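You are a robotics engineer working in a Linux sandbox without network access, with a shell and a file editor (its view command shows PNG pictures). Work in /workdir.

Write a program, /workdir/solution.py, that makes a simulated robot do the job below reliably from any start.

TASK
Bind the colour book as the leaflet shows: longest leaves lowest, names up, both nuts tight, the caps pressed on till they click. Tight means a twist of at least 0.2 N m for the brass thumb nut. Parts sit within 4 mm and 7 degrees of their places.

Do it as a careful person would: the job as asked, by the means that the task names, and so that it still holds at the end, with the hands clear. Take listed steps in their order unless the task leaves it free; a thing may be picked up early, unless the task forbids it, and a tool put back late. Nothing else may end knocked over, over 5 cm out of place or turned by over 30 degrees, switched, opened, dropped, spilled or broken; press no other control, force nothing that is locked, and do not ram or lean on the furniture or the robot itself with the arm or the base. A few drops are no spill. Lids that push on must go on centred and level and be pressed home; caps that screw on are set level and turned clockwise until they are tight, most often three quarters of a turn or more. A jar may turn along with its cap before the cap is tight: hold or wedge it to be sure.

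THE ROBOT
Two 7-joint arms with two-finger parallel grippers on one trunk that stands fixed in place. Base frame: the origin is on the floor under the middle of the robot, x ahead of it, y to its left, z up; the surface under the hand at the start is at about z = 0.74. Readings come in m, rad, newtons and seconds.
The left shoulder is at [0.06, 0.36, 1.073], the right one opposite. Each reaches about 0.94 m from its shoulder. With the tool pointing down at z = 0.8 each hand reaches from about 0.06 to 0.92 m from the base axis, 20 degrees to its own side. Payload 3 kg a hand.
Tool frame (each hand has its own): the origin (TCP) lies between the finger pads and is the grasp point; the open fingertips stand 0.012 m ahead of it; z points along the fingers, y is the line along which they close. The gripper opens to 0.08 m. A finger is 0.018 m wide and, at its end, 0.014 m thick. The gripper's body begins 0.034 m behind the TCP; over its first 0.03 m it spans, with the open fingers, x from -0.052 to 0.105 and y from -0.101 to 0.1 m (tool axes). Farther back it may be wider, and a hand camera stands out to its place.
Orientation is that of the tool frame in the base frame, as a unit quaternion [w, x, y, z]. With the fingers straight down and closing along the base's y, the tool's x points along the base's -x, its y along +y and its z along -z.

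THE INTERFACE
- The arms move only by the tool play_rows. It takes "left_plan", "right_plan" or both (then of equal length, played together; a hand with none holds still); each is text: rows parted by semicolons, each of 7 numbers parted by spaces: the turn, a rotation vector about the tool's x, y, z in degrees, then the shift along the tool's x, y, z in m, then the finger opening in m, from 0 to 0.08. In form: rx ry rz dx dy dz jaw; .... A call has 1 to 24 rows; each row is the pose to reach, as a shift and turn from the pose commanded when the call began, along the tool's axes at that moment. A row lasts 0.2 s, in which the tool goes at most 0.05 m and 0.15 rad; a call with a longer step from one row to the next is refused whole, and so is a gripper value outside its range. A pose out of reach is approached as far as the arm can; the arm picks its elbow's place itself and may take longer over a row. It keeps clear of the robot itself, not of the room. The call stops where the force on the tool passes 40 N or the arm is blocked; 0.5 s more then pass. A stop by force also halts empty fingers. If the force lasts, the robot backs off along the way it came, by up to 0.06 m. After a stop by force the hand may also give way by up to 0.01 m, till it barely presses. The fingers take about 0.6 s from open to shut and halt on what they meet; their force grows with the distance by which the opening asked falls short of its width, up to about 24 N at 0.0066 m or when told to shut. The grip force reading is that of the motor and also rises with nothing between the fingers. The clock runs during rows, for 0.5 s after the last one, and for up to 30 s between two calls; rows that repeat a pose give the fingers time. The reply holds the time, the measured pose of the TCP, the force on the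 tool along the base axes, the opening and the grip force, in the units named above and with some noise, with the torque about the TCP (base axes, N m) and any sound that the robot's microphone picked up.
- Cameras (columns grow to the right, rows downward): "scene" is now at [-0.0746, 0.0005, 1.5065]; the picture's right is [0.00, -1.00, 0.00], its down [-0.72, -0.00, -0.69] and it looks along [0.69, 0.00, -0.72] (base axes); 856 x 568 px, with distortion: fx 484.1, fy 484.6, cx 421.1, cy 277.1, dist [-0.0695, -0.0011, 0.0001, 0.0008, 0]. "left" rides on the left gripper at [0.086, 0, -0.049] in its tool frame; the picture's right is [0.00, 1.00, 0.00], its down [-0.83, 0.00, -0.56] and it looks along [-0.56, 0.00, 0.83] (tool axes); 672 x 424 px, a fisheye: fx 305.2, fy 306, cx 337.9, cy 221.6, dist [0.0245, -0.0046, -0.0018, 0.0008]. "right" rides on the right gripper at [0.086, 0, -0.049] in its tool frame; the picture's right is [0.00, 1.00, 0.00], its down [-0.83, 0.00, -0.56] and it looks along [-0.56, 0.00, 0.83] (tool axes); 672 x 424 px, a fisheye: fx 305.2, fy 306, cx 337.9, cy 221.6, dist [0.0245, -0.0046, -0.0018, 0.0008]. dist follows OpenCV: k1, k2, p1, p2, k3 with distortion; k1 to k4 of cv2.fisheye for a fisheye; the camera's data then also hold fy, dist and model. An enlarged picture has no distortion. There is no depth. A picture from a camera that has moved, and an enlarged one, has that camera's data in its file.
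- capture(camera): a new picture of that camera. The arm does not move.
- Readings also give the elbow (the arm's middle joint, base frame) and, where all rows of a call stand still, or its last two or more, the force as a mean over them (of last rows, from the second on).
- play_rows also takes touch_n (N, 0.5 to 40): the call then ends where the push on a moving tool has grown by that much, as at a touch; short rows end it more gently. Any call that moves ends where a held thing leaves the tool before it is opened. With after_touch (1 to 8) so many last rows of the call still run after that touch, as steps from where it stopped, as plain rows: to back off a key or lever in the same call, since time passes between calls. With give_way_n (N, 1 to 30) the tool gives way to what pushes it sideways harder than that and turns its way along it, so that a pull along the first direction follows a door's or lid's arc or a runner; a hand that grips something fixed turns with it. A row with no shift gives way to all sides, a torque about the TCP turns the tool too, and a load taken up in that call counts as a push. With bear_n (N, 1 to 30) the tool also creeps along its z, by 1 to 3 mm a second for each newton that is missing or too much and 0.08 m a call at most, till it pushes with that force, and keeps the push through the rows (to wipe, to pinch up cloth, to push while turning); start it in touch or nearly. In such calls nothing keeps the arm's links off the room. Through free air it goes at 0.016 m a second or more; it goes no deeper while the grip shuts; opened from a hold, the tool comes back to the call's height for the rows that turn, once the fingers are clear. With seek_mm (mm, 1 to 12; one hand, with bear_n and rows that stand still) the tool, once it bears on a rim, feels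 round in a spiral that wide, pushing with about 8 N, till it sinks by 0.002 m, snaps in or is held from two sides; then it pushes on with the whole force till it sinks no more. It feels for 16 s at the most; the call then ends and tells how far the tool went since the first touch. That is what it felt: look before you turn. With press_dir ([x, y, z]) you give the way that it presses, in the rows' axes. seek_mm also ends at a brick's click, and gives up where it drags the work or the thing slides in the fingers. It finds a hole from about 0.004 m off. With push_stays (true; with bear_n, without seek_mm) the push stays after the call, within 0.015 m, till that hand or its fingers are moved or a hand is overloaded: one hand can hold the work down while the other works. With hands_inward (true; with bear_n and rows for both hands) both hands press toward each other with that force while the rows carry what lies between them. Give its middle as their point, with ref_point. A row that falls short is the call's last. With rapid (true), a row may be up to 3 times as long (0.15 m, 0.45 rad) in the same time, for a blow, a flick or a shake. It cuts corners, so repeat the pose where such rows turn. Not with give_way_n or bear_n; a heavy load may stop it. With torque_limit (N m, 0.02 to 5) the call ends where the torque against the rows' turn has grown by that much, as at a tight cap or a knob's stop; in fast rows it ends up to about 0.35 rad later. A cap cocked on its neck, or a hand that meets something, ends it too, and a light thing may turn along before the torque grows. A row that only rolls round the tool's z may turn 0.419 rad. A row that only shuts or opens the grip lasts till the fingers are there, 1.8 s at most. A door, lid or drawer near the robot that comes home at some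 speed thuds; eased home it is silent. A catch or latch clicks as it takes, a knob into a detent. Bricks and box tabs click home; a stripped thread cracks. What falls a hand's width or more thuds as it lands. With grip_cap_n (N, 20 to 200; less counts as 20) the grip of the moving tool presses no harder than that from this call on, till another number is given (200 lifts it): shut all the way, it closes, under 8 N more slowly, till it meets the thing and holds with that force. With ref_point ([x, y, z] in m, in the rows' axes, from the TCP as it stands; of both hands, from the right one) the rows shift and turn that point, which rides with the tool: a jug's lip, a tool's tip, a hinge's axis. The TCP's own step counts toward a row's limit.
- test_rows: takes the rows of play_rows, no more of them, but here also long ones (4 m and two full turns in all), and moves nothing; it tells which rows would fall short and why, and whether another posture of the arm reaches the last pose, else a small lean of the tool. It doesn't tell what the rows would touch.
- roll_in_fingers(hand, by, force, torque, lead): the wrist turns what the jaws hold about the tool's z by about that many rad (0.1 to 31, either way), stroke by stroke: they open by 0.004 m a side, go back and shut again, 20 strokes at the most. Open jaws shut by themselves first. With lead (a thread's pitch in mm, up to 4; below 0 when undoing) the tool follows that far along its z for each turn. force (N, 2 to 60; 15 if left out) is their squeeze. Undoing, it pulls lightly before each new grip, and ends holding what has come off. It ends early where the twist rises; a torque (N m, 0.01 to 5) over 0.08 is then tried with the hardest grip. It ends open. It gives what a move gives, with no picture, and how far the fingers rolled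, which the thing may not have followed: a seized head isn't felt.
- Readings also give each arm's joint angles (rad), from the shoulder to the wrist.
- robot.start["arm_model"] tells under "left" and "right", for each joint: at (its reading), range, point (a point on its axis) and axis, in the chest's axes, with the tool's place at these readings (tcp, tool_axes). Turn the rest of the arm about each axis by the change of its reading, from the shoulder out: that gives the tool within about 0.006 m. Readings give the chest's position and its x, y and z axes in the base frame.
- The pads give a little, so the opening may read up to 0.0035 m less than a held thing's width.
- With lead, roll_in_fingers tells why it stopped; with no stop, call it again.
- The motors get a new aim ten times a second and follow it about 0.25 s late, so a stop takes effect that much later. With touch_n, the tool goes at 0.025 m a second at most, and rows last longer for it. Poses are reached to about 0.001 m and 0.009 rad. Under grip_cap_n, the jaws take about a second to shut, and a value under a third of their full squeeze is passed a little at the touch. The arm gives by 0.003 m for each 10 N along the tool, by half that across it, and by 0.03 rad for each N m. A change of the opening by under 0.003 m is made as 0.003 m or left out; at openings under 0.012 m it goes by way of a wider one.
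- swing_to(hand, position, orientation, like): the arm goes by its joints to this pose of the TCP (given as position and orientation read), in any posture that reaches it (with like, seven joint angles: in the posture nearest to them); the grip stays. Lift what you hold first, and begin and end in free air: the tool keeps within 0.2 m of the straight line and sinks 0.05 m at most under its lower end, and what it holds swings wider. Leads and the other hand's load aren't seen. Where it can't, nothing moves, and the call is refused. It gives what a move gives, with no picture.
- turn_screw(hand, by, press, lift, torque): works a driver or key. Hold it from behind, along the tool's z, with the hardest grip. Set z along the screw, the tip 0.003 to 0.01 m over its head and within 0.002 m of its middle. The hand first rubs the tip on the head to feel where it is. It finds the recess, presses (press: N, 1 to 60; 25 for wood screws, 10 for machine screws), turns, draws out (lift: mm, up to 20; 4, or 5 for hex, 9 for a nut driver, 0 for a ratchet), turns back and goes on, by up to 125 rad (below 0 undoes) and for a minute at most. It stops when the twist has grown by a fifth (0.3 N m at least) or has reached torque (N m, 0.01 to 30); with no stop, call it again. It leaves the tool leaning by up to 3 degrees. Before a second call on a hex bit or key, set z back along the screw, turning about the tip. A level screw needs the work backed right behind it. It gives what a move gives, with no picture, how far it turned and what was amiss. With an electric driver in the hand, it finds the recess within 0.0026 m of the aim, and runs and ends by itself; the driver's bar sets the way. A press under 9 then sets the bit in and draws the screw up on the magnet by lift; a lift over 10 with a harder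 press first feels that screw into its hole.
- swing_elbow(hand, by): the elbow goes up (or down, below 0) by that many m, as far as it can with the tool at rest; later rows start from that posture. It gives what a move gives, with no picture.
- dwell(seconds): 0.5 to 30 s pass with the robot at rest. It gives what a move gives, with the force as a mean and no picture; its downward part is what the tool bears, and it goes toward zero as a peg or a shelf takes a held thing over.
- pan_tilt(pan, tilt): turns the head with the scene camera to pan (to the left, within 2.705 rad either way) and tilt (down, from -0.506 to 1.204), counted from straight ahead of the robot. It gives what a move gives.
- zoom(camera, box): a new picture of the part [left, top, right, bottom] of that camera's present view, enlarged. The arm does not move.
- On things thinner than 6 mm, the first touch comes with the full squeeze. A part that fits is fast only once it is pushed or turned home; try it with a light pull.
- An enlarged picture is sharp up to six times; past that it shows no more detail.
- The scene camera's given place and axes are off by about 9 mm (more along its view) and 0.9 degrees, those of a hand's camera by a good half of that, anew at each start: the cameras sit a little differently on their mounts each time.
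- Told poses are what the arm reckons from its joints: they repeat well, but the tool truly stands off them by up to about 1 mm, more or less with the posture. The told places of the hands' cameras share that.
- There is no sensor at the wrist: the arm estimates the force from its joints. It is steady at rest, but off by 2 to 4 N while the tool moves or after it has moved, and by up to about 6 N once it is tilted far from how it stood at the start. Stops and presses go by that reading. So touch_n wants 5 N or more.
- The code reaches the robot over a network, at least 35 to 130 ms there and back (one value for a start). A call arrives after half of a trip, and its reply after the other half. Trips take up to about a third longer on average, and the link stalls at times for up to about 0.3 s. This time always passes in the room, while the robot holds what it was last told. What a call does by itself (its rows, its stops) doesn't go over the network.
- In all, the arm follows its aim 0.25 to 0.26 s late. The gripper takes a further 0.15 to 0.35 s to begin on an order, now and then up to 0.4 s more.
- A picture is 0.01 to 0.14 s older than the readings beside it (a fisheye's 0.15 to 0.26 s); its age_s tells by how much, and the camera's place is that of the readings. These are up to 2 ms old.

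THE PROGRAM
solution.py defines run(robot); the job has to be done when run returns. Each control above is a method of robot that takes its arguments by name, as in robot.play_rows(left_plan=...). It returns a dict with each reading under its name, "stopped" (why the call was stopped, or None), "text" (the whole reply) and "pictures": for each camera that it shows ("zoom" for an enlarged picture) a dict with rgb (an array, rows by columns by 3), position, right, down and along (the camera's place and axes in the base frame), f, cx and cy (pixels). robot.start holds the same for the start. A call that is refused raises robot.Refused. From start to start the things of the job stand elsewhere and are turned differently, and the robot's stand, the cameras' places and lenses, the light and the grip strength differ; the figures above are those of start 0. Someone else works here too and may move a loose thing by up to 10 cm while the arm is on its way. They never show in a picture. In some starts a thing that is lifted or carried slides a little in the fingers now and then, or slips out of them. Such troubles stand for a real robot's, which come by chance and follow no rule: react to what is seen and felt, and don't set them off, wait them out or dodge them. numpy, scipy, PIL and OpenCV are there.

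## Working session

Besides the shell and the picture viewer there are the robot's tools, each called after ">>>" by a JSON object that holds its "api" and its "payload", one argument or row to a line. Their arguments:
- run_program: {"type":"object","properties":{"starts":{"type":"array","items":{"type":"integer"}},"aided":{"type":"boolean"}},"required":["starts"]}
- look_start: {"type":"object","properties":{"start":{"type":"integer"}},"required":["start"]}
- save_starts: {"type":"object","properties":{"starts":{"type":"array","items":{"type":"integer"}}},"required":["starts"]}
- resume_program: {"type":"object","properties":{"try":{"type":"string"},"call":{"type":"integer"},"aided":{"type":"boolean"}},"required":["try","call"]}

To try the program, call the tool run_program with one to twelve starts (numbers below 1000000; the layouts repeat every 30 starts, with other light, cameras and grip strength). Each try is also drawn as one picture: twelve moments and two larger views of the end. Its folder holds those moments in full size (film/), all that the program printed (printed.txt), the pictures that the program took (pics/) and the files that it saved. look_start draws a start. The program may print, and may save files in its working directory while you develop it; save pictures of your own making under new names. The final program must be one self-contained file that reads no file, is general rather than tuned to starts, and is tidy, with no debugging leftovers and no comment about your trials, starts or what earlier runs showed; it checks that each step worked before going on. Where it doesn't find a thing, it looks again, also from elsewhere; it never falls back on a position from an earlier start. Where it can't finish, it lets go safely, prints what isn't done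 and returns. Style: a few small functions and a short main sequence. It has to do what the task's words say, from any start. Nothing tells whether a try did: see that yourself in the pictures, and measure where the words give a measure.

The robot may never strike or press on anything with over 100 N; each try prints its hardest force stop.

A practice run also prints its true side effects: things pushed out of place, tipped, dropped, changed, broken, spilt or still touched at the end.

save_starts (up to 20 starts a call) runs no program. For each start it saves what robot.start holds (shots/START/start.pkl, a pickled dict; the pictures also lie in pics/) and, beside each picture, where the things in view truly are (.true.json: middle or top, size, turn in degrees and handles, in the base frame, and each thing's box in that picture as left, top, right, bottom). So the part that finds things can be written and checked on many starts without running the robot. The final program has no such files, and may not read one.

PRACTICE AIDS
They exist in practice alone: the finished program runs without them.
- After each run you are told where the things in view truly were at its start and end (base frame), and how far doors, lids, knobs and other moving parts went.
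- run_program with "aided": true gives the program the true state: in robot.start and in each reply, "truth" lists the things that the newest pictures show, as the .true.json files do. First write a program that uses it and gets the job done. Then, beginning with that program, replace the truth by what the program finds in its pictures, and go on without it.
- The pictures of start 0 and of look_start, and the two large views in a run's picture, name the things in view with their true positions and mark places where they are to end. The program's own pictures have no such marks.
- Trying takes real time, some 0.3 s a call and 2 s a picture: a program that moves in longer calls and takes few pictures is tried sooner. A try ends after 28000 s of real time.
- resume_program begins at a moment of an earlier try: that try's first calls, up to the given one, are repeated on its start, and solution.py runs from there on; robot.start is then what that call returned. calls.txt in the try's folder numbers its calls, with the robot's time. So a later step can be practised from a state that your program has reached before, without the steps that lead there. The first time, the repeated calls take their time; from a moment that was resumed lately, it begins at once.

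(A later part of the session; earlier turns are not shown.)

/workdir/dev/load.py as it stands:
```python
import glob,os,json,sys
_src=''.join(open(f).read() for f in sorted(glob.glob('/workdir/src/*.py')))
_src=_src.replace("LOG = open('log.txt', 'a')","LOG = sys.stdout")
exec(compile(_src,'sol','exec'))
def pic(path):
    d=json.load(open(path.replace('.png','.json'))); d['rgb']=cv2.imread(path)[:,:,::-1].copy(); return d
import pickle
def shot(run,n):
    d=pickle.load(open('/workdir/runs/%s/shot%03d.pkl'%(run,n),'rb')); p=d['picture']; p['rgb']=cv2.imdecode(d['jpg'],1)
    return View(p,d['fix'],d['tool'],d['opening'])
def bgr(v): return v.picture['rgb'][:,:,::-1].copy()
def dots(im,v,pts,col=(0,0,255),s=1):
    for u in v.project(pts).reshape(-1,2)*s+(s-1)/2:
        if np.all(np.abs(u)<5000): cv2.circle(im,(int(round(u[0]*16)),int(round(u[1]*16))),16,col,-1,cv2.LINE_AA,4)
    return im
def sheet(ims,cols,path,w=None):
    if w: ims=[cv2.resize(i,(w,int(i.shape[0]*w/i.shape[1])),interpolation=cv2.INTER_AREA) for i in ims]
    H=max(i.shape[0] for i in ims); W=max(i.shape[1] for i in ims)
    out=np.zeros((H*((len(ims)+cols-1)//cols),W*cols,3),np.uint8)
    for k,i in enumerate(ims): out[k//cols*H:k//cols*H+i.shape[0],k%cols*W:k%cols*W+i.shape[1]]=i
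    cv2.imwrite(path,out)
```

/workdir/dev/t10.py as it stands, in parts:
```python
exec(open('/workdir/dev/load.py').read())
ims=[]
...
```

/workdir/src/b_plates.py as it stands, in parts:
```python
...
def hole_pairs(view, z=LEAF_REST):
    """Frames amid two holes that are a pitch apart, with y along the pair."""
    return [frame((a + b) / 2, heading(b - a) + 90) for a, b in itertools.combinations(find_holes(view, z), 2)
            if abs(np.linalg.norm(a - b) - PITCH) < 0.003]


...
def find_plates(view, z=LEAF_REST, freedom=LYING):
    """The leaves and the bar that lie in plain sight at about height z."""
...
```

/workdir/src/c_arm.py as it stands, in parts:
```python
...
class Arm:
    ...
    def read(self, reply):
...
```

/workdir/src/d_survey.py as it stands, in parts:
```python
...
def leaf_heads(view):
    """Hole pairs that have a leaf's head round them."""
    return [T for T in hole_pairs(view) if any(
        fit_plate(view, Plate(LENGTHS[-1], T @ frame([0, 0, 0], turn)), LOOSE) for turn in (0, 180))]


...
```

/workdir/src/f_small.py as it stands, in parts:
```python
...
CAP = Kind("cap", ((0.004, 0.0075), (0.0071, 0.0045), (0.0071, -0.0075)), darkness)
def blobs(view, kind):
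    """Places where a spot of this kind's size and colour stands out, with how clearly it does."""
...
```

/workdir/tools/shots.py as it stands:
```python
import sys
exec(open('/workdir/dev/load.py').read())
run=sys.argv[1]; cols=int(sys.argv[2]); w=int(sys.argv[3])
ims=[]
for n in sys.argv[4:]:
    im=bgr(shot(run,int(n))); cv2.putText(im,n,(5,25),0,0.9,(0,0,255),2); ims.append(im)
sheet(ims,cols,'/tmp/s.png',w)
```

>>> {"api": "run_program", "payload": {
  "starts": [1,2,4,5,10,11,12,13]
}}

```text
start 1: the program ran to its end; ended at 105 s after 60 calls; force stops 0; side effects: none; picture: runs/020_start1/film.png
truly, at the start (base frame, m): clay shade leaf middle [0.796, 0.322, 0.759], turned -90.0 degrees; sage shade leaf middle [0.653, 0.322, 0.759], turned -90.0 degrees; pine shade leaf middle [0.781, 0.248, 0.759], turned -90.0 degrees; mist shade leaf middle [0.638, 0.248, 0.759], turned -90.0 degrees; peach shade leaf middle [0.819, 0.174, 0.759], turned -90.0 degrees; brick shade leaf middle [0.676, 0.174, 0.759], turned -90.0 degrees; moss shade leaf middle [0.804, 0.1, 0.759], turned -90.0 degrees; amber shade leaf middle [0.661, 0.1, 0.759], turned -90.0 degrees; willow shade leaf middle [0.818, -0.16, 0.759], turned -90.0 degrees; ivy shade leaf middle [0.675, -0.16, 0.759], turned -90.0 degrees; rust shade leaf middle [0.781, -0.234, 0.759], turned -90.0 degrees; shell shade leaf middle [0.638, -0.234, 0.759], turned -90.0 degrees; fern shade leaf middle [0.796, -0.308, 0.759], turned -90.0 degrees; apricot shade leaf middle [0.653, -0.308, 0.759], turned -90.0 degrees; clamp bar middle [0.588, -0.03, 0.76], turned -90.0 degrees; brass thumb nut middle [0.754, -0.488, 0.747], turned -30.0 degrees
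truly, at the end (base frame, m): clay shade leaf middle [0.796, 0.322, 0.759], turned -90.0 degrees; sage shade leaf middle [0.653, 0.322, 0.759], turned -90.0 degrees; pine shade leaf middle [0.781, 0.248, 0.759], turned -90.0 degrees; mist shade leaf middle [0.638, 0.248, 0.759], turned -90.0 degrees; peach shade leaf middle [0.819, 0.174, 0.759], turned -90.0 degrees; brick shade leaf middle [0.676, 0.174, 0.759], turned -90.0 degrees; moss shade leaf middle [0.804, 0.1, 0.759], turned -90.0 degrees; amber shade leaf middle [0.661, 0.1, 0.759], turned -90.0 degrees; willow shade leaf middle [0.818, -0.16, 0.759], turned -90.0 degrees; ivy shade leaf middle [0.675, -0.16, 0.759], turned -90.0 degrees; rust shade leaf middle [0.781, -0.234, 0.759], turned -90.0 degrees; shell shade leaf middle [0.638, -0.234, 0.759], turned -90.0 degrees; fern shade leaf middle [0.796, -0.308, 0.759], turned -90.0 degrees; apricot shade leaf middle [0.653, -0.308, 0.759], turned -90.0 degrees; clamp bar middle [0.588, -0.03, 0.76], turned -90.0 degrees; brass thumb nut middle [0.754, -0.488, 0.747], turned -30.0 degrees

start 2: the program ran to its end; ended at 107 s after 59 calls; force stops 0; side effects: none; picture: runs/020_start2/film.png
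truly, at the start (base frame, m): clay shade leaf middle [0.846, 0.422, 0.759], turned -90.0 degrees; sage shade leaf middle [0.703, 0.422, 0.759], turned -90.0 degrees; pine shade leaf middle [0.831, 0.348, 0.759], turned -90.0 degrees; mist shade leaf middle [0.688, 0.348, 0.759], turned -90.0 degrees; peach shade leaf middle [0.869, 0.274, 0.759], turned -90.0 degrees; brick shade leaf middle [0.726, 0.274, 0.759], turned -90.0 degrees; moss shade leaf middle [0.854, 0.2, 0.759], turned -90.0 degrees; amber shade leaf middle [0.711, 0.2, 0.759], turned -90.0 degrees; willow shade leaf middle [0.868, -0.06, 0.759], turned -90.0 degrees; ivy shade leaf middle [0.725, -0.06, 0.759], turned -90.0 degrees; rust shade leaf middle [0.831, -0.134, 0.759], turned -90.0 degrees; shell shade leaf middle [0.688, -0.134, 0.759], turned -90.0 degrees; fern shade leaf middle [0.846, -0.208, 0.759], turned -90.0 degrees; apricot shade leaf middle [0.703, -0.208, 0.759], turned -90.0 degrees; clamp bar middle [0.638, 0.07, 0.76], turned -90.0 degrees; brass thumb nut middle [0.86, -0.339, 0.751], turned 54.0 degrees
truly, at the end (base frame, m): clay shade leaf middle [0.846, 0.422, 0.759], turned -90.0 degrees; sage shade leaf middle [0.703, 0.422, 0.759], turned -90.0 degrees; pine shade leaf middle [0.831, 0.348, 0.759], turned -90.0 degrees; mist shade leaf middle [0.688, 0.348, 0.759], turned -90.0 degrees; peach shade leaf middle [0.869, 0.274, 0.759], turned -90.0 degrees; brick shade leaf middle [0.726, 0.274, 0.759], turned -90.0 degrees; moss shade leaf middle [0.854, 0.2, 0.759], turned -90.0 degrees; amber shade leaf middle [0.711, 0.2, 0.759], turned -90.0 degrees; willow shade leaf middle [0.868, -0.06, 0.759], turned -90.0 degrees; ivy shade leaf middle [0.725,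 -0.06, 0.759], turned -90.0 degrees; rust shade leaf middle [0.831, -0.134, 0.759], turned -90.0 degrees; shell shade leaf middle [0.688, -0.134, 0.759], turned -90.0 degrees; fern shade leaf middle [0.846, -0.208, 0.759], turned -90.0 degrees; apricot shade leaf middle [0.703, -0.208, 0.759], turned -90.0 degrees; clamp bar middle [0.638, 0.07, 0.76], turned -90.0 degrees; brass thumb nut middle [0.86, -0.339, 0.751], turned 54.0 degrees

start 4: the program ran to its end; ended at 93 s after 53 calls; force stops 0; side effects: none; picture: runs/020_start4/film.png
truly, at the start (base frame, m): clay shade leaf middle [0.796, 0.272, 0.759], turned -90.0 degrees; sage shade leaf middle [0.653, 0.272, 0.759], turned -90.0 degrees; pine shade leaf middle [0.781, 0.198, 0.759], turned -90.0 degrees; mist shade leaf middle [0.638, 0.198, 0.759], turned -90.0 degrees; peach shade leaf middle [0.819, 0.124, 0.759], turned -90.0 degrees; brick shade leaf middle [0.675, 0.124, 0.759], turned -90.0 degrees; moss shade leaf middle [0.804, 0.05, 0.759], turned -90.0 degrees; amber shade leaf middle [0.661, 0.05, 0.759], turned -90.0 degrees; willow shade leaf middle [0.819, -0.21, 0.759], turned -90.0 degrees; ivy shade leaf middle [0.675, -0.21, 0.759], turned -90.0 degrees; rust shade leaf middle [0.781, -0.284, 0.759], turned -90.0 degrees; shell shade leaf middle [0.638, -0.284, 0.759], turned -90.0 degrees; fern shade leaf middle [0.796, -0.358, 0.759], turned -90.0 degrees; apricot shade leaf middle [0.653, -0.358, 0.759], turned -90.0 degrees; clamp bar middle [0.588, -0.08, 0.76], turned -90.0 degrees; brass thumb nut middle [0.78, -0.435, 0.756], turned 30.0 degrees
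truly, at the end (base frame, m): clay shade leaf middle [0.796, 0.272, 0.759], turned -90.0 degrees; sage shade leaf middle [0.653, 0.272, 0.759], turned -90.0 degrees; pine shade leaf middle [0.781, 0.198, 0.759], turned -90.0 degrees; mist shade leaf middle [0.638, 0.198, 0.759], turned -90.0 degrees; peach shade leaf middle [0.819, 0.124, 0.759], turned -90.0 degrees; brick shade leaf middle [0.675, 0.124, 0.759], turned -90.0 degrees; moss shade leaf middle [0.804, 0.05, 0.759], turned -90.0 degrees; amber shade leaf middle [0.661, 0.05, 0.759], turned -90.0 degrees; willow shade leaf middle [0.819, -0.21, 0.759], turned -90.0 degrees; ivy shade leaf middle [0.675, -0.21, 0.759], turned -90.0 degrees; rust shade leaf middle [0.781, -0.284, 0.759], turned -90.0 degrees; shell shade leaf middle [0.638, -0.284, 0.759], turned -90.0 degrees; fern shade leaf middle [0.796, -0.358, 0.759], turned -90.0 degrees; apricot shade leaf middle [0.653, -0.358, 0.759], turned -90.0 degrees; clamp bar middle [0.588, -0.08, 0.76], turned -90.0 degrees; brass thumb nut middle [0.78, -0.435, 0.756], turned 30.0 degrees

start 5: the program ran to its end; ended at 106 s after 59 calls; force stops 0; side effects: none; picture: runs/020_start5/film.png
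truly, at the start (base frame, m): clay shade leaf middle [0.796, 0.372, 0.759], turned -90.0 degrees; sage shade leaf middle [0.653, 0.372, 0.759], turned -90.0 degrees; pine shade leaf middle [0.781, 0.298, 0.759], turned -90.0 degrees; mist shade leaf middle [0.638, 0.298, 0.759], turned -90.0 degrees; peach shade leaf middle [0.819, 0.224, 0.759], turned -90.0 degrees; brick shade leaf middle [0.676, 0.224, 0.759], turned -90.0 degrees; moss shade leaf middle [0.804, 0.15, 0.759], turned -90.0 degrees; amber shade leaf middle [0.661, 0.15, 0.759], turned -90.0 degrees; willow shade leaf middle [0.818, -0.11, 0.759], turned -90.0 degrees; ivy shade leaf middle [0.675, -0.11, 0.759], turned -90.0 degrees; rust shade leaf middle [0.781, -0.184, 0.759], turned -90.0 degrees; shell shade leaf middle [0.638, -0.184, 0.759], turned -90.0 degrees; fern shade leaf middle [0.796, -0.258, 0.759], turned -90.0 degrees; apricot shade leaf middle [0.653, -0.258, 0.759], turned -90.0 degrees; clamp bar middle [0.588, 0.02, 0.76], turned -90.0 degrees; brass thumb nut middle [0.904, -0.265, 0.752], turned 89.0 degrees
truly, at the end (base frame, m): clay shade leaf middle [0.796, 0.372, 0.759], turned -90.0 degrees; sage shade leaf middle [0.653, 0.372, 0.759], turned -90.0 degrees; pine shade leaf middle [0.781, 0.298, 0.759], turned -90.0 degrees; mist shade leaf middle [0.638, 0.298, 0.759], turned -90.0 degrees; peach shade leaf middle [0.819, 0.224, 0.759], turned -90.0 degrees; brick shade leaf middle [0.676, 0.224, 0.759], turned -90.0 degrees; moss shade leaf middle [0.804, 0.15, 0.759], turned -90.0 degrees; amber shade leaf middle [0.661, 0.15, 0.759], turned -90.0 degrees; willow shade leaf middle [0.818, -0.11, 0.759], turned -90.0 degrees; ivy shade leaf middle [0.675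, -0.11, 0.759], turned -90.0 degrees; rust shade leaf middle [0.781, -0.184, 0.759], turned -90.0 degrees; shell shade leaf middle [0.638, -0.184, 0.759], turned -90.0 degrees; fern shade leaf middle [0.796, -0.258, 0.759], turned -90.0 degrees; apricot shade leaf middle [0.653, -0.258, 0.759], turned -90.0 degrees; clamp bar middle [0.588, 0.02, 0.76], turned -90.0 degrees; brass thumb nut middle [0.904, -0.265, 0.752], turned 89.0 degrees

start 10: the program ran to its end; ended at 98 s after 58 calls; force stops 0; side effects: none; picture: runs/020_start10/film.png
truly, at the start (base frame, m): clay shade leaf middle [0.796, 0.322, 0.759], turned -90.0 degrees; sage shade leaf middle [0.653, 0.322, 0.759], turned -90.0 degrees; pine shade leaf middle [0.781, 0.248, 0.759], turned -90.0 degrees; mist shade leaf middle [0.638, 0.248, 0.759], turned -90.0 degrees; peach shade leaf middle [0.819, 0.174, 0.759], turned -90.0 degrees; brick shade leaf middle [0.676, 0.174, 0.759], turned -90.0 degrees; moss shade leaf middle [0.804, 0.1, 0.759], turned -90.0 degrees; amber shade leaf middle [0.661, 0.1, 0.759], turned -90.0 degrees; willow shade leaf middle [0.818, -0.16, 0.759], turned -90.0 degrees; ivy shade leaf middle [0.675, -0.16, 0.759], turned -90.0 degrees; rust shade leaf middle [0.781, -0.234, 0.759], turned -90.0 degrees; shell shade leaf middle [0.638, -0.234, 0.759], turned -90.0 degrees; fern shade leaf middle [0.796, -0.308, 0.759], turned -90.0 degrees; apricot shade leaf middle [0.653, -0.308, 0.759], turned -90.0 degrees; clamp bar middle [0.588, -0.03, 0.76], turned -90.0 degrees; brass thumb nut middle [0.575, -0.376, 0.756], turned 63.0 degrees
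truly, at the end (base frame, m): clay shade leaf middle [0.796, 0.322, 0.759], turned -90.0 degrees; sage shade leaf middle [0.653, 0.322, 0.759], turned -90.0 degrees; pine shade leaf middle [0.781, 0.248, 0.759], turned -90.0 degrees; mist shade leaf middle [0.638, 0.248, 0.759], turned -90.0 degrees; peach shade leaf middle [0.819, 0.174, 0.759], turned -90.0 degrees; brick shade leaf middle [0.676, 0.174, 0.759], turned -90.0 degrees; moss shade leaf middle [0.804, 0.1, 0.759], turned -90.0 degrees; amber shade leaf middle [0.661, 0.1, 0.759], turned -90.0 degrees; willow shade leaf middle [0.818, -0.16, 0.759], turned -90.0 degrees; ivy shade leaf middle [0.675, -0.16, 0.759], turned -90.0 degrees; rust shade leaf middle [0.781, -0.234, 0.759], turned -90.0 degrees; shell shade leaf middle [0.638, -0.234, 0.759], turned -90.0 degrees; fern shade leaf middle [0.796, -0.308, 0.759], turned -90.0 degrees; apricot shade leaf middle [0.653, -0.308, 0.759], turned -90.0 degrees; clamp bar middle [0.588, -0.03, 0.76], turned -90.0 degrees; brass thumb nut middle [0.575, -0.376, 0.756], turned 63.0 degrees

start 11: the program ran to its end; ended at 92 s after 53 calls; force stops 0; side effects: none; picture: runs/020_start11/film.png
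truly, at the start (base frame, m): clay shade leaf middle [0.796, 0.372, 0.759], turned -90.0 degrees; sage shade leaf middle [0.653, 0.372, 0.759], turned -90.0 degrees; pine shade leaf middle [0.781, 0.298, 0.759], turned -90.0 degrees; mist shade leaf middle [0.638, 0.298, 0.759], turned -90.0 degrees; peach shade leaf middle [0.819, 0.224, 0.759], turned -90.0 degrees; brick shade leaf middle [0.675, 0.224, 0.759], turned -90.0 degrees; moss shade leaf middle [0.803, 0.15, 0.759], turned -90.0 degrees; amber shade leaf middle [0.66, 0.15, 0.759], turned -90.0 degrees; willow shade leaf middle [0.819, -0.11, 0.759], turned -90.0 degrees; ivy shade leaf middle [0.675, -0.11, 0.759], turned -90.0 degrees; rust shade leaf middle [0.781, -0.184, 0.759], turned -90.0 degrees; shell shade leaf middle [0.638, -0.184, 0.759], turned -90.0 degrees; fern shade leaf middle [0.796, -0.258, 0.759], turned -90.0 degrees; apricot shade leaf middle [0.653, -0.258, 0.759], turned -90.0 degrees; clamp bar middle [0.588, 0.02, 0.76], turned -90.0 degrees; brass thumb nut middle [0.899, -0.196, 0.75], turned 74.0 degrees
truly, at the end (base frame, m): clay shade leaf middle [0.796, 0.372, 0.759], turned -90.0 degrees; sage shade leaf middle [0.653, 0.372, 0.759], turned -90.0 degrees; pine shade leaf middle [0.781, 0.298, 0.759], turned -90.0 degrees; mist shade leaf middle [0.638, 0.298, 0.759], turned -90.0 degrees; peach shade leaf middle [0.819, 0.224, 0.759], turned -90.0 degrees; brick shade leaf middle [0.675, 0.224, 0.759], turned -90.0 degrees; moss shade leaf middle [0.803, 0.15, 0.759], turned -90.0 degrees; amber shade leaf middle [0.66, 0.15, 0.759], turned -90.0 degrees; willow shade leaf middle [0.819, -0.11, 0.759], turned -90.0 degrees; ivy shade leaf middle [0.675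, -0.11, 0.759], turned -90.0 degrees; rust shade leaf middle [0.781, -0.184, 0.759], turned -90.0 degrees; shell shade leaf middle [0.638, -0.184, 0.759], turned -90.0 degrees; fern shade leaf middle [0.796, -0.258, 0.759], turned -90.0 degrees; apricot shade leaf middle [0.653, -0.258, 0.759], turned -90.0 degrees; clamp bar middle [0.588, 0.02, 0.76], turned -90.0 degrees; brass thumb nut middle [0.899, -0.196, 0.75], turned 74.0 degrees

start 12: the program ran to its end; ended at 89 s after 52 calls; force stops 0; side effects: none; picture: runs/020_start12/film.png
truly, at the start (base frame, m): clay shade leaf middle [0.796, 0.372, 0.759], turned -90.0 degrees; sage shade leaf middle [0.653, 0.372, 0.759], turned -90.0 degrees; pine shade leaf middle [0.781, 0.298, 0.759], turned -90.0 degrees; mist shade leaf middle [0.638, 0.298, 0.759], turned -90.0 degrees; peach shade leaf middle [0.819, 0.224, 0.759], turned -90.0 degrees; brick shade leaf middle [0.676, 0.224, 0.759], turned -90.0 degrees; moss shade leaf middle [0.804, 0.15, 0.759], turned -90.0 degrees; amber shade leaf middle [0.661, 0.15, 0.759], turned -90.0 degrees; willow shade leaf middle [0.819, -0.11, 0.759], turned -90.0 degrees; ivy shade leaf middle [0.676, -0.11, 0.759], turned -90.0 degrees; rust shade leaf middle [0.781, -0.184, 0.759], turned -90.0 degrees; shell shade leaf middle [0.638, -0.184, 0.759], turned -90.0 degrees; fern shade leaf middle [0.796, -0.258, 0.759], turned -90.0 degrees; apricot shade leaf middle [0.653, -0.258, 0.759], turned -90.0 degrees; clamp bar middle [0.588, 0.02, 0.76], turned -90.0 degrees; brass thumb nut middle [0.537, -0.274, 0.752], turned -95.0 degrees
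truly, at the end (base frame, m): clay shade leaf middle [0.796, 0.372, 0.759], turned -90.0 degrees; sage shade leaf middle [0.653, 0.372, 0.759], turned -90.0 degrees; pine shade leaf middle [0.781, 0.298, 0.759], turned -90.0 degrees; mist shade leaf middle [0.638, 0.298, 0.759], turned -90.0 degrees; peach shade leaf middle [0.819, 0.224, 0.759], turned -90.0 degrees; brick shade leaf middle [0.676, 0.224, 0.759], turned -90.0 degrees; moss shade leaf middle [0.804, 0.15, 0.759], turned -90.0 degrees; amber shade leaf middle [0.661, 0.15, 0.759], turned -90.0 degrees; willow shade leaf middle [0.819, -0.11, 0.759], turned -90.0 degrees; ivy shade leaf middle [0.676, -0.11, 0.759], turned -90.0 degrees; rust shade leaf middle [0.781, -0.184, 0.759], turned -90.0 degrees; shell shade leaf middle [0.638, -0.184, 0.759], turned -90.0 degrees; fern shade leaf middle [0.796, -0.258, 0.759], turned -90.0 degrees; apricot shade leaf middle [0.653, -0.258, 0.759], turned -90.0 degrees; clamp bar middle [0.588, 0.02, 0.76], turned -90.0 degrees; brass thumb nut middle [0.537, -0.274, 0.752], turned -95.0 degrees

start 13: the program ran to its end; ended at 94 s after 54 calls; force stops 0; side effects: none; picture: runs/020_start13/film.png
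truly, at the start (base frame, m): clay shade leaf middle [0.796, 0.372, 0.759], turned -90.0 degrees; sage shade leaf middle [0.653, 0.372, 0.759], turned -90.0 degrees; pine shade leaf middle [0.781, 0.298, 0.759], turned -90.0 degrees; mist shade leaf middle [0.638, 0.298, 0.759], turned -90.0 degrees; peach shade leaf middle [0.819, 0.224, 0.759], turned -90.0 degrees; brick shade leaf middle [0.676, 0.224, 0.759], turned -90.0 degrees; moss shade leaf middle [0.804, 0.15, 0.759], turned -90.0 degrees; amber shade leaf middle [0.661, 0.15, 0.759], turned -90.0 degrees; willow shade leaf middle [0.818, -0.11, 0.759], turned -90.0 degrees; ivy shade leaf middle [0.675, -0.11, 0.759], turned -90.0 degrees; rust shade leaf middle [0.781, -0.184, 0.759], turned -90.0 degrees; shell shade leaf middle [0.638, -0.184, 0.759], turned -90.0 degrees; fern shade leaf middle [0.796, -0.258, 0.759], turned -90.0 degrees; apricot shade leaf middle [0.653, -0.258, 0.759], turned -90.0 degrees; clamp bar middle [0.588, 0.02, 0.76], turned -90.0 degrees; brass thumb nut middle [0.898, -0.21, 0.751], turned -106.0 degrees
truly, at the end (base frame, m): clay shade leaf middle [0.796, 0.372, 0.759], turned -90.0 degrees; sage shade leaf middle [0.653, 0.372, 0.759], turned -90.0 degrees; pine shade leaf middle [0.781, 0.298, 0.759], turned -90.0 degrees; mist shade leaf middle [0.638, 0.298, 0.759], turned -90.0 degrees; peach shade leaf middle [0.819, 0.224, 0.759], turned -90.0 degrees; brick shade leaf middle [0.676, 0.224, 0.759], turned -90.0 degrees; moss shade leaf middle [0.804, 0.15, 0.759], turned -90.0 degrees; amber shade leaf middle [0.661, 0.15, 0.759], turned -90.0 degrees; willow shade leaf middle [0.818, -0.11, 0.759], turned -90.0 degrees; ivy shade leaf middle [0.675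, -0.11, 0.759], turned -90.0 degrees; rust shade leaf middle [0.781, -0.184, 0.759], turned -90.0 degrees; shell shade leaf middle [0.638, -0.184, 0.759], turned -90.0 degrees; fern shade leaf middle [0.796, -0.258, 0.759], turned -90.0 degrees; apricot shade leaf middle [0.653, -0.258, 0.759], turned -90.0 degrees; clamp bar middle [0.588, 0.02, 0.76], turned -90.0 degrees; brass thumb nut middle [0.898, -0.21, 0.751], turned -106.0 degrees
```

View /workdir/runs/018_start4/film.png

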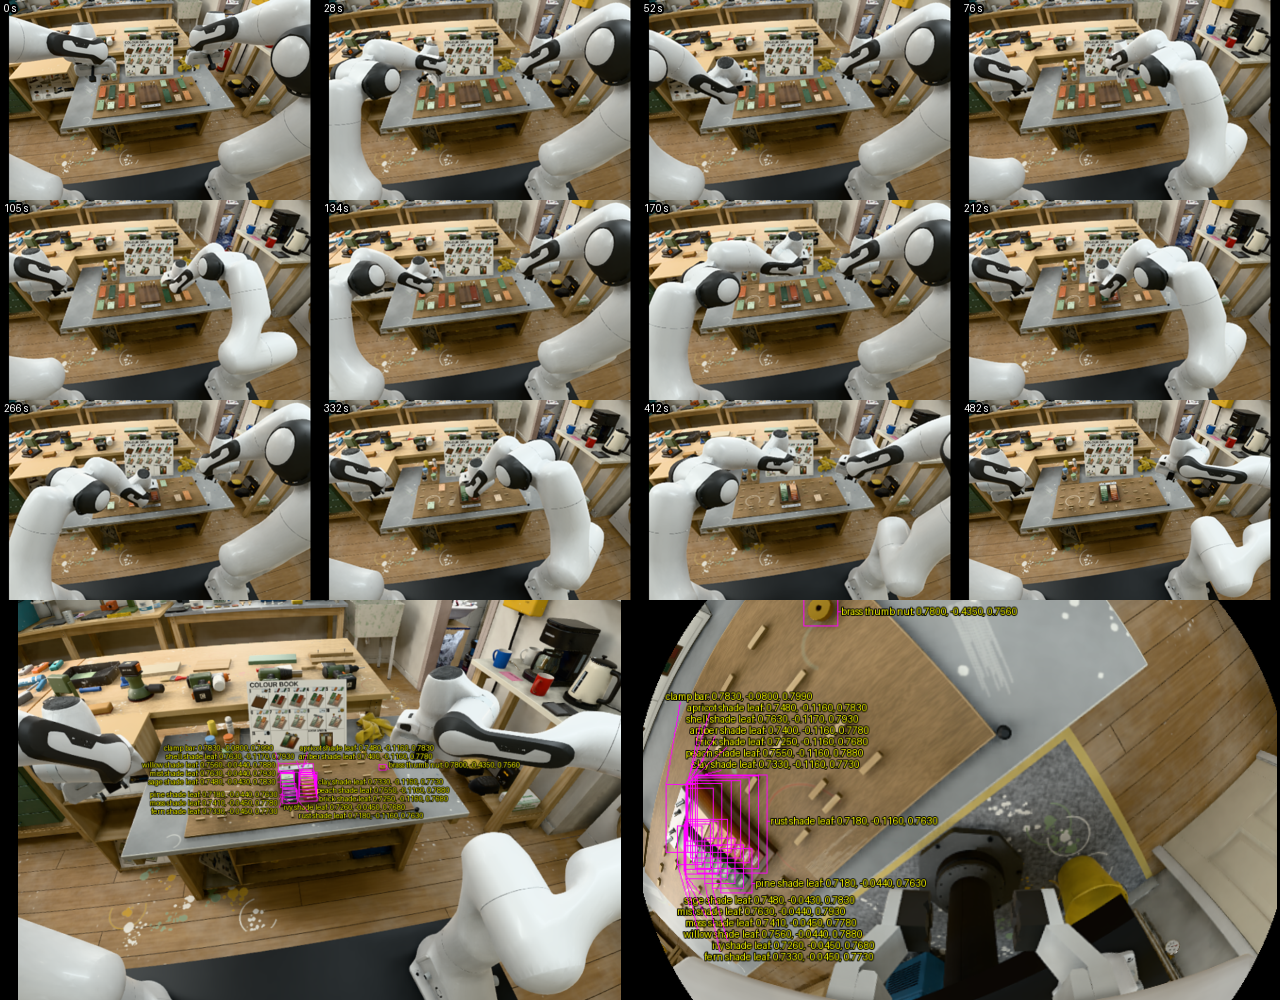

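```bash
cd /workdir && cat > /tmp/t.py <<'E'
exec(open('/workdir/dev/load.py').read())
for name in ('nut','cap'):
  ims=[]
  for s in (1,2,4,5,10,11,12,13):
    run='020_start%d'%s
    for nm,place,shots in pickle.load(open(f'runs/{run}/data.pkl','rb')):
        if nm!=name: continue
        for n in shots:
            im=bgr(shot(run,n)); h=im.shape[0]; im=im[h//8:-h//8,h//8:-h//8].copy(); cv2.putText(im,f'{s}:{n}',(5,45),0,1.6,(0,0,255),3); ims.append(im)
  sheet(ims,9,f'/tmp/{name}.png',160)
E
python3 /tmp/t.py; grep -a -h likely runs/020_*/log.txt
```

```text
likely nut 2.16(0.754,-0.485) 1.60(0.875,-0.395) 0.61(0.838,-0.267) 0.43(0.975,-0.403) 0.39(1.023,-0.480) 0.37(1.011,-0.178)
likely cap 2.16(0.909,-0.473) 1.80(0.574,-0.407) 1.10(0.715,-0.252) 0.94(0.986,-0.389) 0.89(0.836,-0.254) 0.79(0.769,-0.254)
likely nut 2.06(0.626,-0.450) 1.20(0.574,-0.377) 0.68(0.793,-0.106) 0.57(0.772,-0.107) 0.54(0.749,-0.110) 0.52(1.021,-0.483)
likely cap 2.20(0.742,-0.376) 1.88(0.687,-0.366) 1.40(0.716,-0.255) 1.29(0.849,-0.255) 1.17(0.821,-0.255) 1.09(0.745,-0.254)
likely nut 2.86(0.863,-0.411) 1.12(0.898,-0.199) 0.82(1.029,-0.102) 0.79(0.983,-0.322) 0.78(0.971,-0.352) 0.66(0.507,-0.477)
likely cap 2.32(0.722,-0.424) 1.44(0.988,-0.338) 0.95(0.744,-0.280) 0.89(0.559,-0.190) 0.84(0.985,-0.378) 0.67(0.784,-0.281)
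likely nut 2.35(0.538,-0.267) 1.45(0.999,-0.471) 1.04(0.575,-0.349) 0.61(0.882,-0.649) 0.52(0.976,-0.342) 0.52(0.677,-0.269)
likely cap 2.04(0.746,-0.417) 2.01(0.671,-0.406) 1.99(0.734,-0.426) 1.18(0.994,-0.326) 0.96(0.551,-0.275) 0.88(0.751,-0.268)
likely nut 2.44(0.911,-0.287) 1.06(0.896,-0.210) 0.89(0.995,-0.480) 0.68(0.787,-0.135) 0.60(0.677,-0.281) 0.55(0.741,-0.281)
likely cap 1.52(0.568,-0.360) 1.31(0.603,-0.380) 1.25(0.982,-0.339) 0.80(0.744,-0.277) 0.77(0.984,-0.375) 0.62(1.025,-0.086)
likely nut 3.03(0.669,-0.377) 1.79(0.858,-0.348) 1.35(1.028,-0.271) 1.20(0.832,-0.089) 1.11(0.442,-0.406) 1.01(0.441,-0.272)
likely cap 2.40(0.655,-0.313) 1.92(0.704,-0.376) 1.12(0.834,-0.080) 0.85(0.782,-0.080) 0.80(0.666,-0.080) 0.75(0.990,-0.649)
likely nut 1.99(0.895,-0.388) 1.70(0.783,-0.432) 0.71(0.972,-0.451) 0.68(0.738,-0.309) 0.61(0.791,-0.159) 0.61(0.991,-0.197)
likely cap 2.31(0.807,-0.480) 1.86(0.552,-0.480) 1.05(0.986,-0.440) 0.56(0.507,-0.235) 0.55(0.731,-0.306) 0.43(0.980,-0.470)
likely nut 2.76(0.714,-0.402) 2.45(0.909,-0.268) 0.64(0.696,-0.279) 0.55(0.506,-0.279) 0.55(0.655,-0.282) 0.47(1.017,-0.425)
likely cap 2.45(0.761,-0.436) 2.40(0.772,-0.426) 2.19(0.652,-0.316) 1.26(0.987,-0.336) 0.94(0.983,-0.375) 0.82(0.743,-0.279)
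```

View /tmp/nut.png

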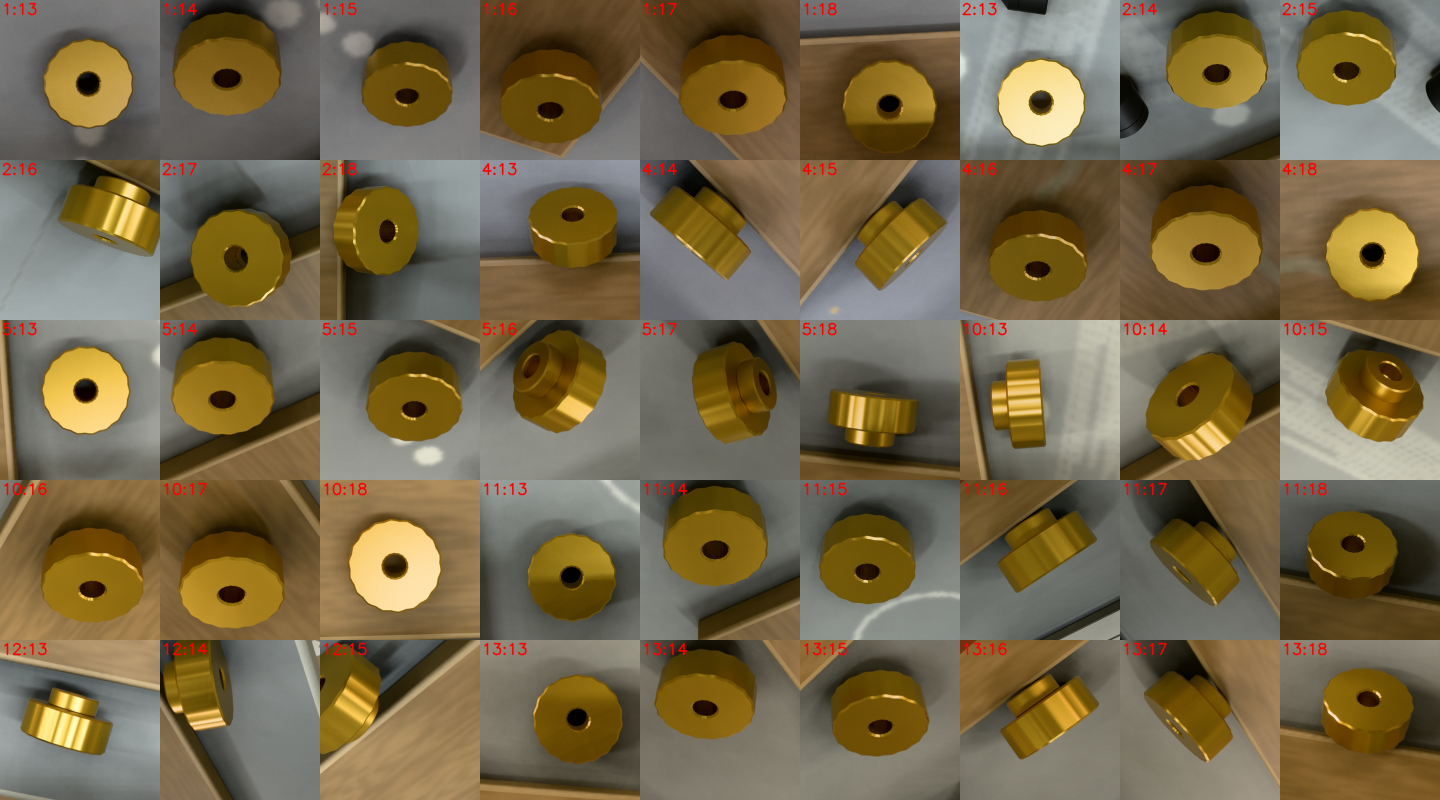

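View /tmp/cap.png

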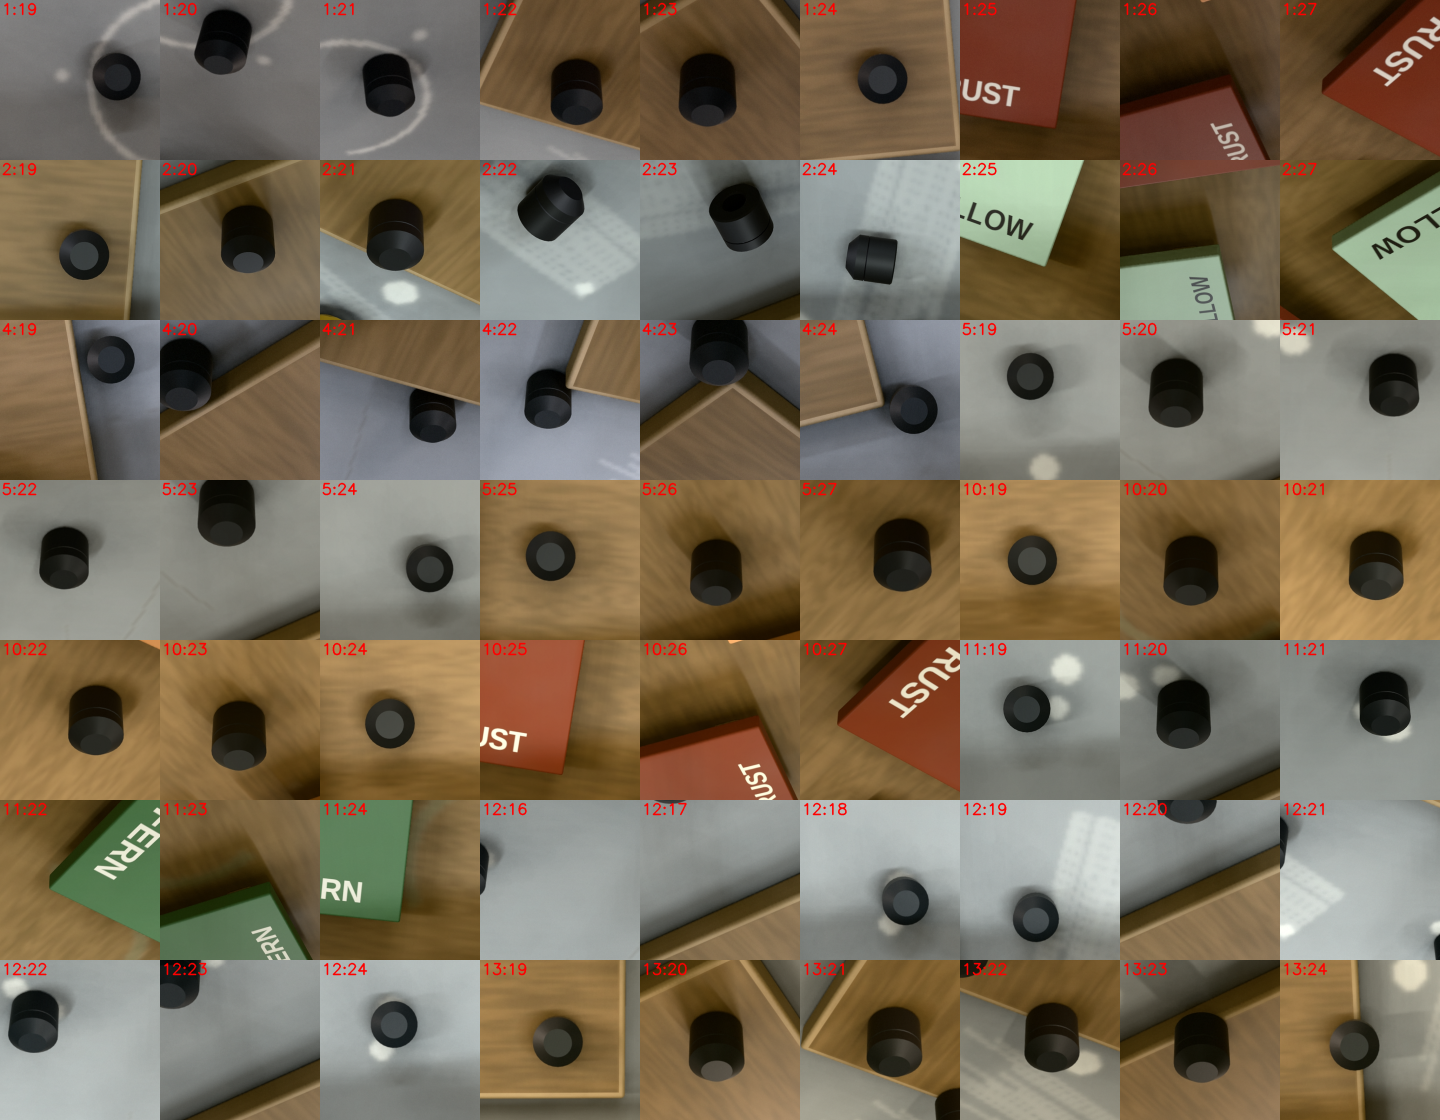

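```bash
cd /workdir && grep -a calib runs/020_*/log.txt runs/018*/log.txt| cut -c6-; sed -E 's/ j \[[^]]*\]//; s/ +/ /g; s/\[ /[/g; s/ \]/]/g' runs/020_start12/log.txt | sed -n '20,42p' | cut -c1-150; python3 tools/shots.py 020_start12 2 672 9 10 11 12
```

```text
020_start1/log.txt:calib 64 [ 0.1125 -0.1149  0.5006] [ 3.0109 -3.6798  1.4191  0.9842] 0.15052427840225846
020_start10/log.txt:calib 66 [-0.1993 -0.4313 -0.027 ] [ 4.4479 -1.6097  6.3206  0.7827] 0.15132215765542867
020_start11/log.txt:calib 69 [-0.1734  0.657   0.5638] [-2.4478  1.8269 -0.5857  1.1254] 0.13373140057800015
020_start12/log.txt:calib 44 [-0.689   0.4005 -0.2278] [-1.2999 -4.7123 -8.6051  0.0205] 0.3858899378111573
020_start13/log.txt:calib 67 [-0.6884 -0.163   0.5298] [-1.7874  1.2737  1.3885  0.7394] 0.15418204039178818
020_start2/log.txt:calib 65 [0.515  0.0009 0.2833] [-1.6165  2.5969 -5.9633  0.0114] 0.20557264585660562
020_start4/log.txt:calib 55 [-0.0613 -0.7652  0.0441] [-1.9878  2.3114 -4.4543  0.5716] 0.17998628188207988
020_start5/log.txt:calib 59 [ 0.0076  0.0518 -0.0238] [ 0.5667 -6.4451 -1.389   0.4834] 0.12133442704046615
018_start0/log.txt:calib 82 [ 0.4398 -0.348   0.3789] [ 0.9956 -0.527  -3.2745 -0.6624] 0.1436102556777712
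018_start0/log.txt:calib 66 [-0.0666  0.3536  0.136 ] [-0.3082  3.4798  7.8626 -0.2289] 0.19041214083352997
018_start4/log.txt:calib 82 [-0.1711 -0.1642  0.0177] [ 4.7233 -0.3289 -2.3406  0.1294] 0.21059997667538255
018_start4/log.txt:calib 55 [-0.0719 -0.7859  0.161 ] [-1.8816  2.1074 -5.4384  0.4996] 0.1339387422106597
calib 44 [-0.689 0.4005 -0.2278] [-1.2999 -4.7123 -8.6051 0.0205] 0.3858899378111573
 r 4 err [-0.2 0.1 0.1] -0.1 -0.0 at [0.7252 -0.1367 0.8851] -80 32 -0.2 f [-1.3 -1.4 -0.6] w 0.0801 34.0 
 r 14 err [0.2 0.1 0.1] 0.0 0.0 at [0.59 -0.28 0.8851] 0 28 0.1 f [0.7 -1. 0.] w 0.0801 37.3 
 shot 9
 r 8 err [-0.2 -0.6 -0.2] 0.1 -0.1 at [0.7896 -0.2807 0.8848] 0 28 0.2 f [1.1 -1.8 0.1] w 0.0801 39.6 
 shot 10
 r 7 err [0.1 0.4 0.6] 0.1 0.0 at [0.7899 -0.4497 0.8856] 0 28 0.2 f [0.3 -0.3 0.8] w 0.0801 41.6 
 shot 11
 r 8 err [-0.4 0. -0.1] -0.1 0.0 at [0.5894 -0.4501 0.8849] 0 28 0.1 f [0.9 -2.5 1.1] w 0.0801 43.9 
 shot 12
likely nut 2.35(0.538,-0.267) 1.45(0.999,-0.471) 1.04(0.575,-0.349) 0.61(0.882,-0.649) 0.52(0.976,-0.342) 0.52(0.677,-0.269)
 r 8 err [-0.1 -0.2 -0.6] 0.1 -0.3 at [0.498 -0.2754 0.8175] 11 30 -0.2 f [0.6 -1.1 0.1] w 0.0801 46.4 
 shot 13
 r 20 err [-0.4 0.1 -0.1] 0.1 0.1 at [0.5336 -0.2766 0.829] -109 -10 0.0 f [1. 0.6 1.] w 0.0801 51.0 
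 shot 14
 r 19 err [-0.2 0. -0.5] -0.2 -0.2 at [0.5313 -0.2581 0.8286] -229 -10 0.1 f [0.7 -0.8 0.1] w 0.0801 55.5 
 shot 15
likely cap 2.04(0.746,-0.417) 2.01(0.671,-0.406) 1.99(0.734,-0.426) 1.18(0.994,-0.326) 0.96(0.551,-0.275) 0.88(0.751,-0.268)
 r 9 err [0.2 -0.4 -0.2] 0.1 0.2 at [0.7418 -0.4077 0.8289] -245 -10 -0.1 f [0.2 -0.6 0.] w 0.0801 58.2 
 shot 16
 r 19 err [-0.1 -0.6 0.5] 0.0 0.1 at [0.7388 -0.4264 0.8296] -125 -10 0.1 f [0.1 0.3 0.3] w 0.0801 62.7 
 shot 17
 r 20 err [-0.2 0.3 -0.1] -0.2 -0.1 at [0.7046 -0.4143 0.818] -5 30 0.0 f [1.8 -1. 1.5] w 0.0801 67.3 
```

View /tmp/s.png

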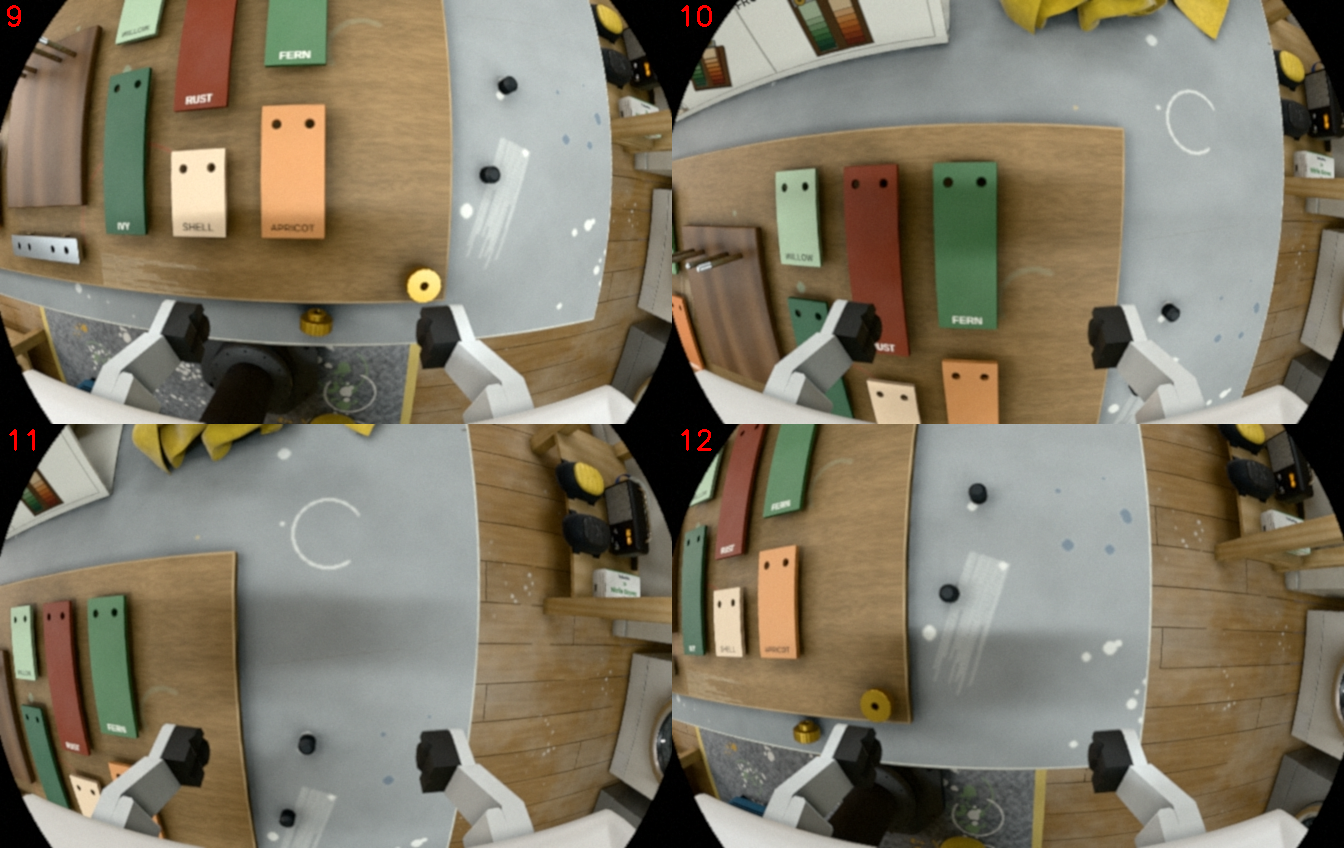

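```bash
cd /workdir && cat > /tmp/t.py <<'E'
exec(open('/workdir/dev/load.py').read())
run='020_start12'
for n in (9,10,11,12):
    v=shot(run,n); print(n,v.T[:3,3],[(p[:2].round(3).tolist(),round(float(s),2)) for p,s in blobs(v,CAP) if s>.8], [(round(p.length*1e3),p.T[:3,3].round(4).tolist()) for p in find_plates(v)])
print(pickle.load(open(f'runs/{run}/data.pkl','rb')))
v=shot(run,1); pairs=leaf_heads(v); print([p[:3,3].round(3).tolist() for p in pairs])
for n in range(2,9):
    v=shot(run,n); print(n,[p[:2,3].round(3).tolist() for p in hole_pairs(v)])
E
python3 /tmp/t.py
```

```text
9 [ 0.6491 -0.2797  0.9775] [([0.66, -0.397], 0.92), ([0.734, -0.419], 0.98)] [(96, [0.6935, -0.2481, 0.7619]), (66, [0.6637, -0.1733, 0.7612]), (141, [0.7388, -0.0999, 0.7611]), (132, [0.5952, 0.0316, 0.7629])]
10 [ 0.8486 -0.2803  0.977 ] [([0.746, -0.417], 1.07)] [(81, [0.8512, -0.0998, 0.7613]), (126, [0.8507, -0.2482, 0.7613])]
11 [ 0.849  -0.4491  0.9779] [([0.671, -0.406], 1.09), ([0.74, -0.427], 0.88)] [(126, [0.8509, -0.2465, 0.7614]), (156, [0.8511, -0.1725, 0.7615])]
12 [ 0.6485 -0.4494  0.9771] [([0.661, -0.407], 0.85), ([0.734, -0.426], 1.02)] [(96, [0.6933, -0.2463, 0.7615]), (66, [0.6636, -0.1717, 0.7617])]
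[('nut', array([ 0.5381, -0.2667,  0.7525]), [13, 14, 15]), ('cap', array([ 0.7456, -0.4173,  0.7525]), [16, 17, 18]), ('cap', array([ 0.671 , -0.4061,  0.7525]), [19, 20, 21]), ('cap', array([ 0.7335, -0.4264,  0.7525]), [22, 23, 24])]
[[0.693, -0.246, 0.762], [0.665, -0.174, 0.762], [0.737, -0.103, 0.762], [0.847, -0.104, 0.762], [0.846, -0.247, 0.762], [0.847, -0.176, 0.762]]
2 [[0.694, -0.247], [0.846, -0.106], [0.737, -0.106], [0.666, -0.176], [0.845, -0.248], [0.749, -0.098], [0.846, -0.177], [0.609, 0.04], [0.789, -0.106]]
3 [[0.846, -0.102], [0.738, -0.101], [0.845, -0.243], [0.845, -0.172], [0.751, -0.089], [0.667, -0.17], [0.848, 0.15], [0.711, 0.149], [0.776, -0.09], [0.789, -0.102]]
4 [[0.663, -0.174], [0.691, -0.245], [0.734, -0.103], [0.745, -0.094], [0.596, 0.059], [0.786, -0.104]]
5 [[0.845, -0.104], [0.843, -0.246], [0.844, -0.175], [0.738, -0.104], [0.694, -0.243], [0.667, -0.173], [0.786, -0.014], [0.777, -0.095], [0.788, -0.104]]
6 [[0.701, -0.252], [0.852, -0.113], [0.745, -0.112], [0.673, -0.182], [0.851, -0.254], [0.756, -0.105], [0.852, -0.183], [0.609, -0.022], [0.625, -0.05], [0.796, -0.113]]
7 [[0.668, -0.194], [0.695, -0.264], [0.846, -0.125], [0.74, -0.124], [0.847, -0.266], [0.603, -0.033], [0.605, -0.057], [0.847, -0.195], [0.605, 0.034], [0.787, -0.037], [0.79, -0.125], [0.521, -0.106], [0.528, -0.112]]
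8 [[0.671, -0.186], [0.699, -0.257], [0.852, -0.117], [0.852, -0.259], [0.743, -0.116], [0.852, -0.187], [0.795, -0.117]]
```

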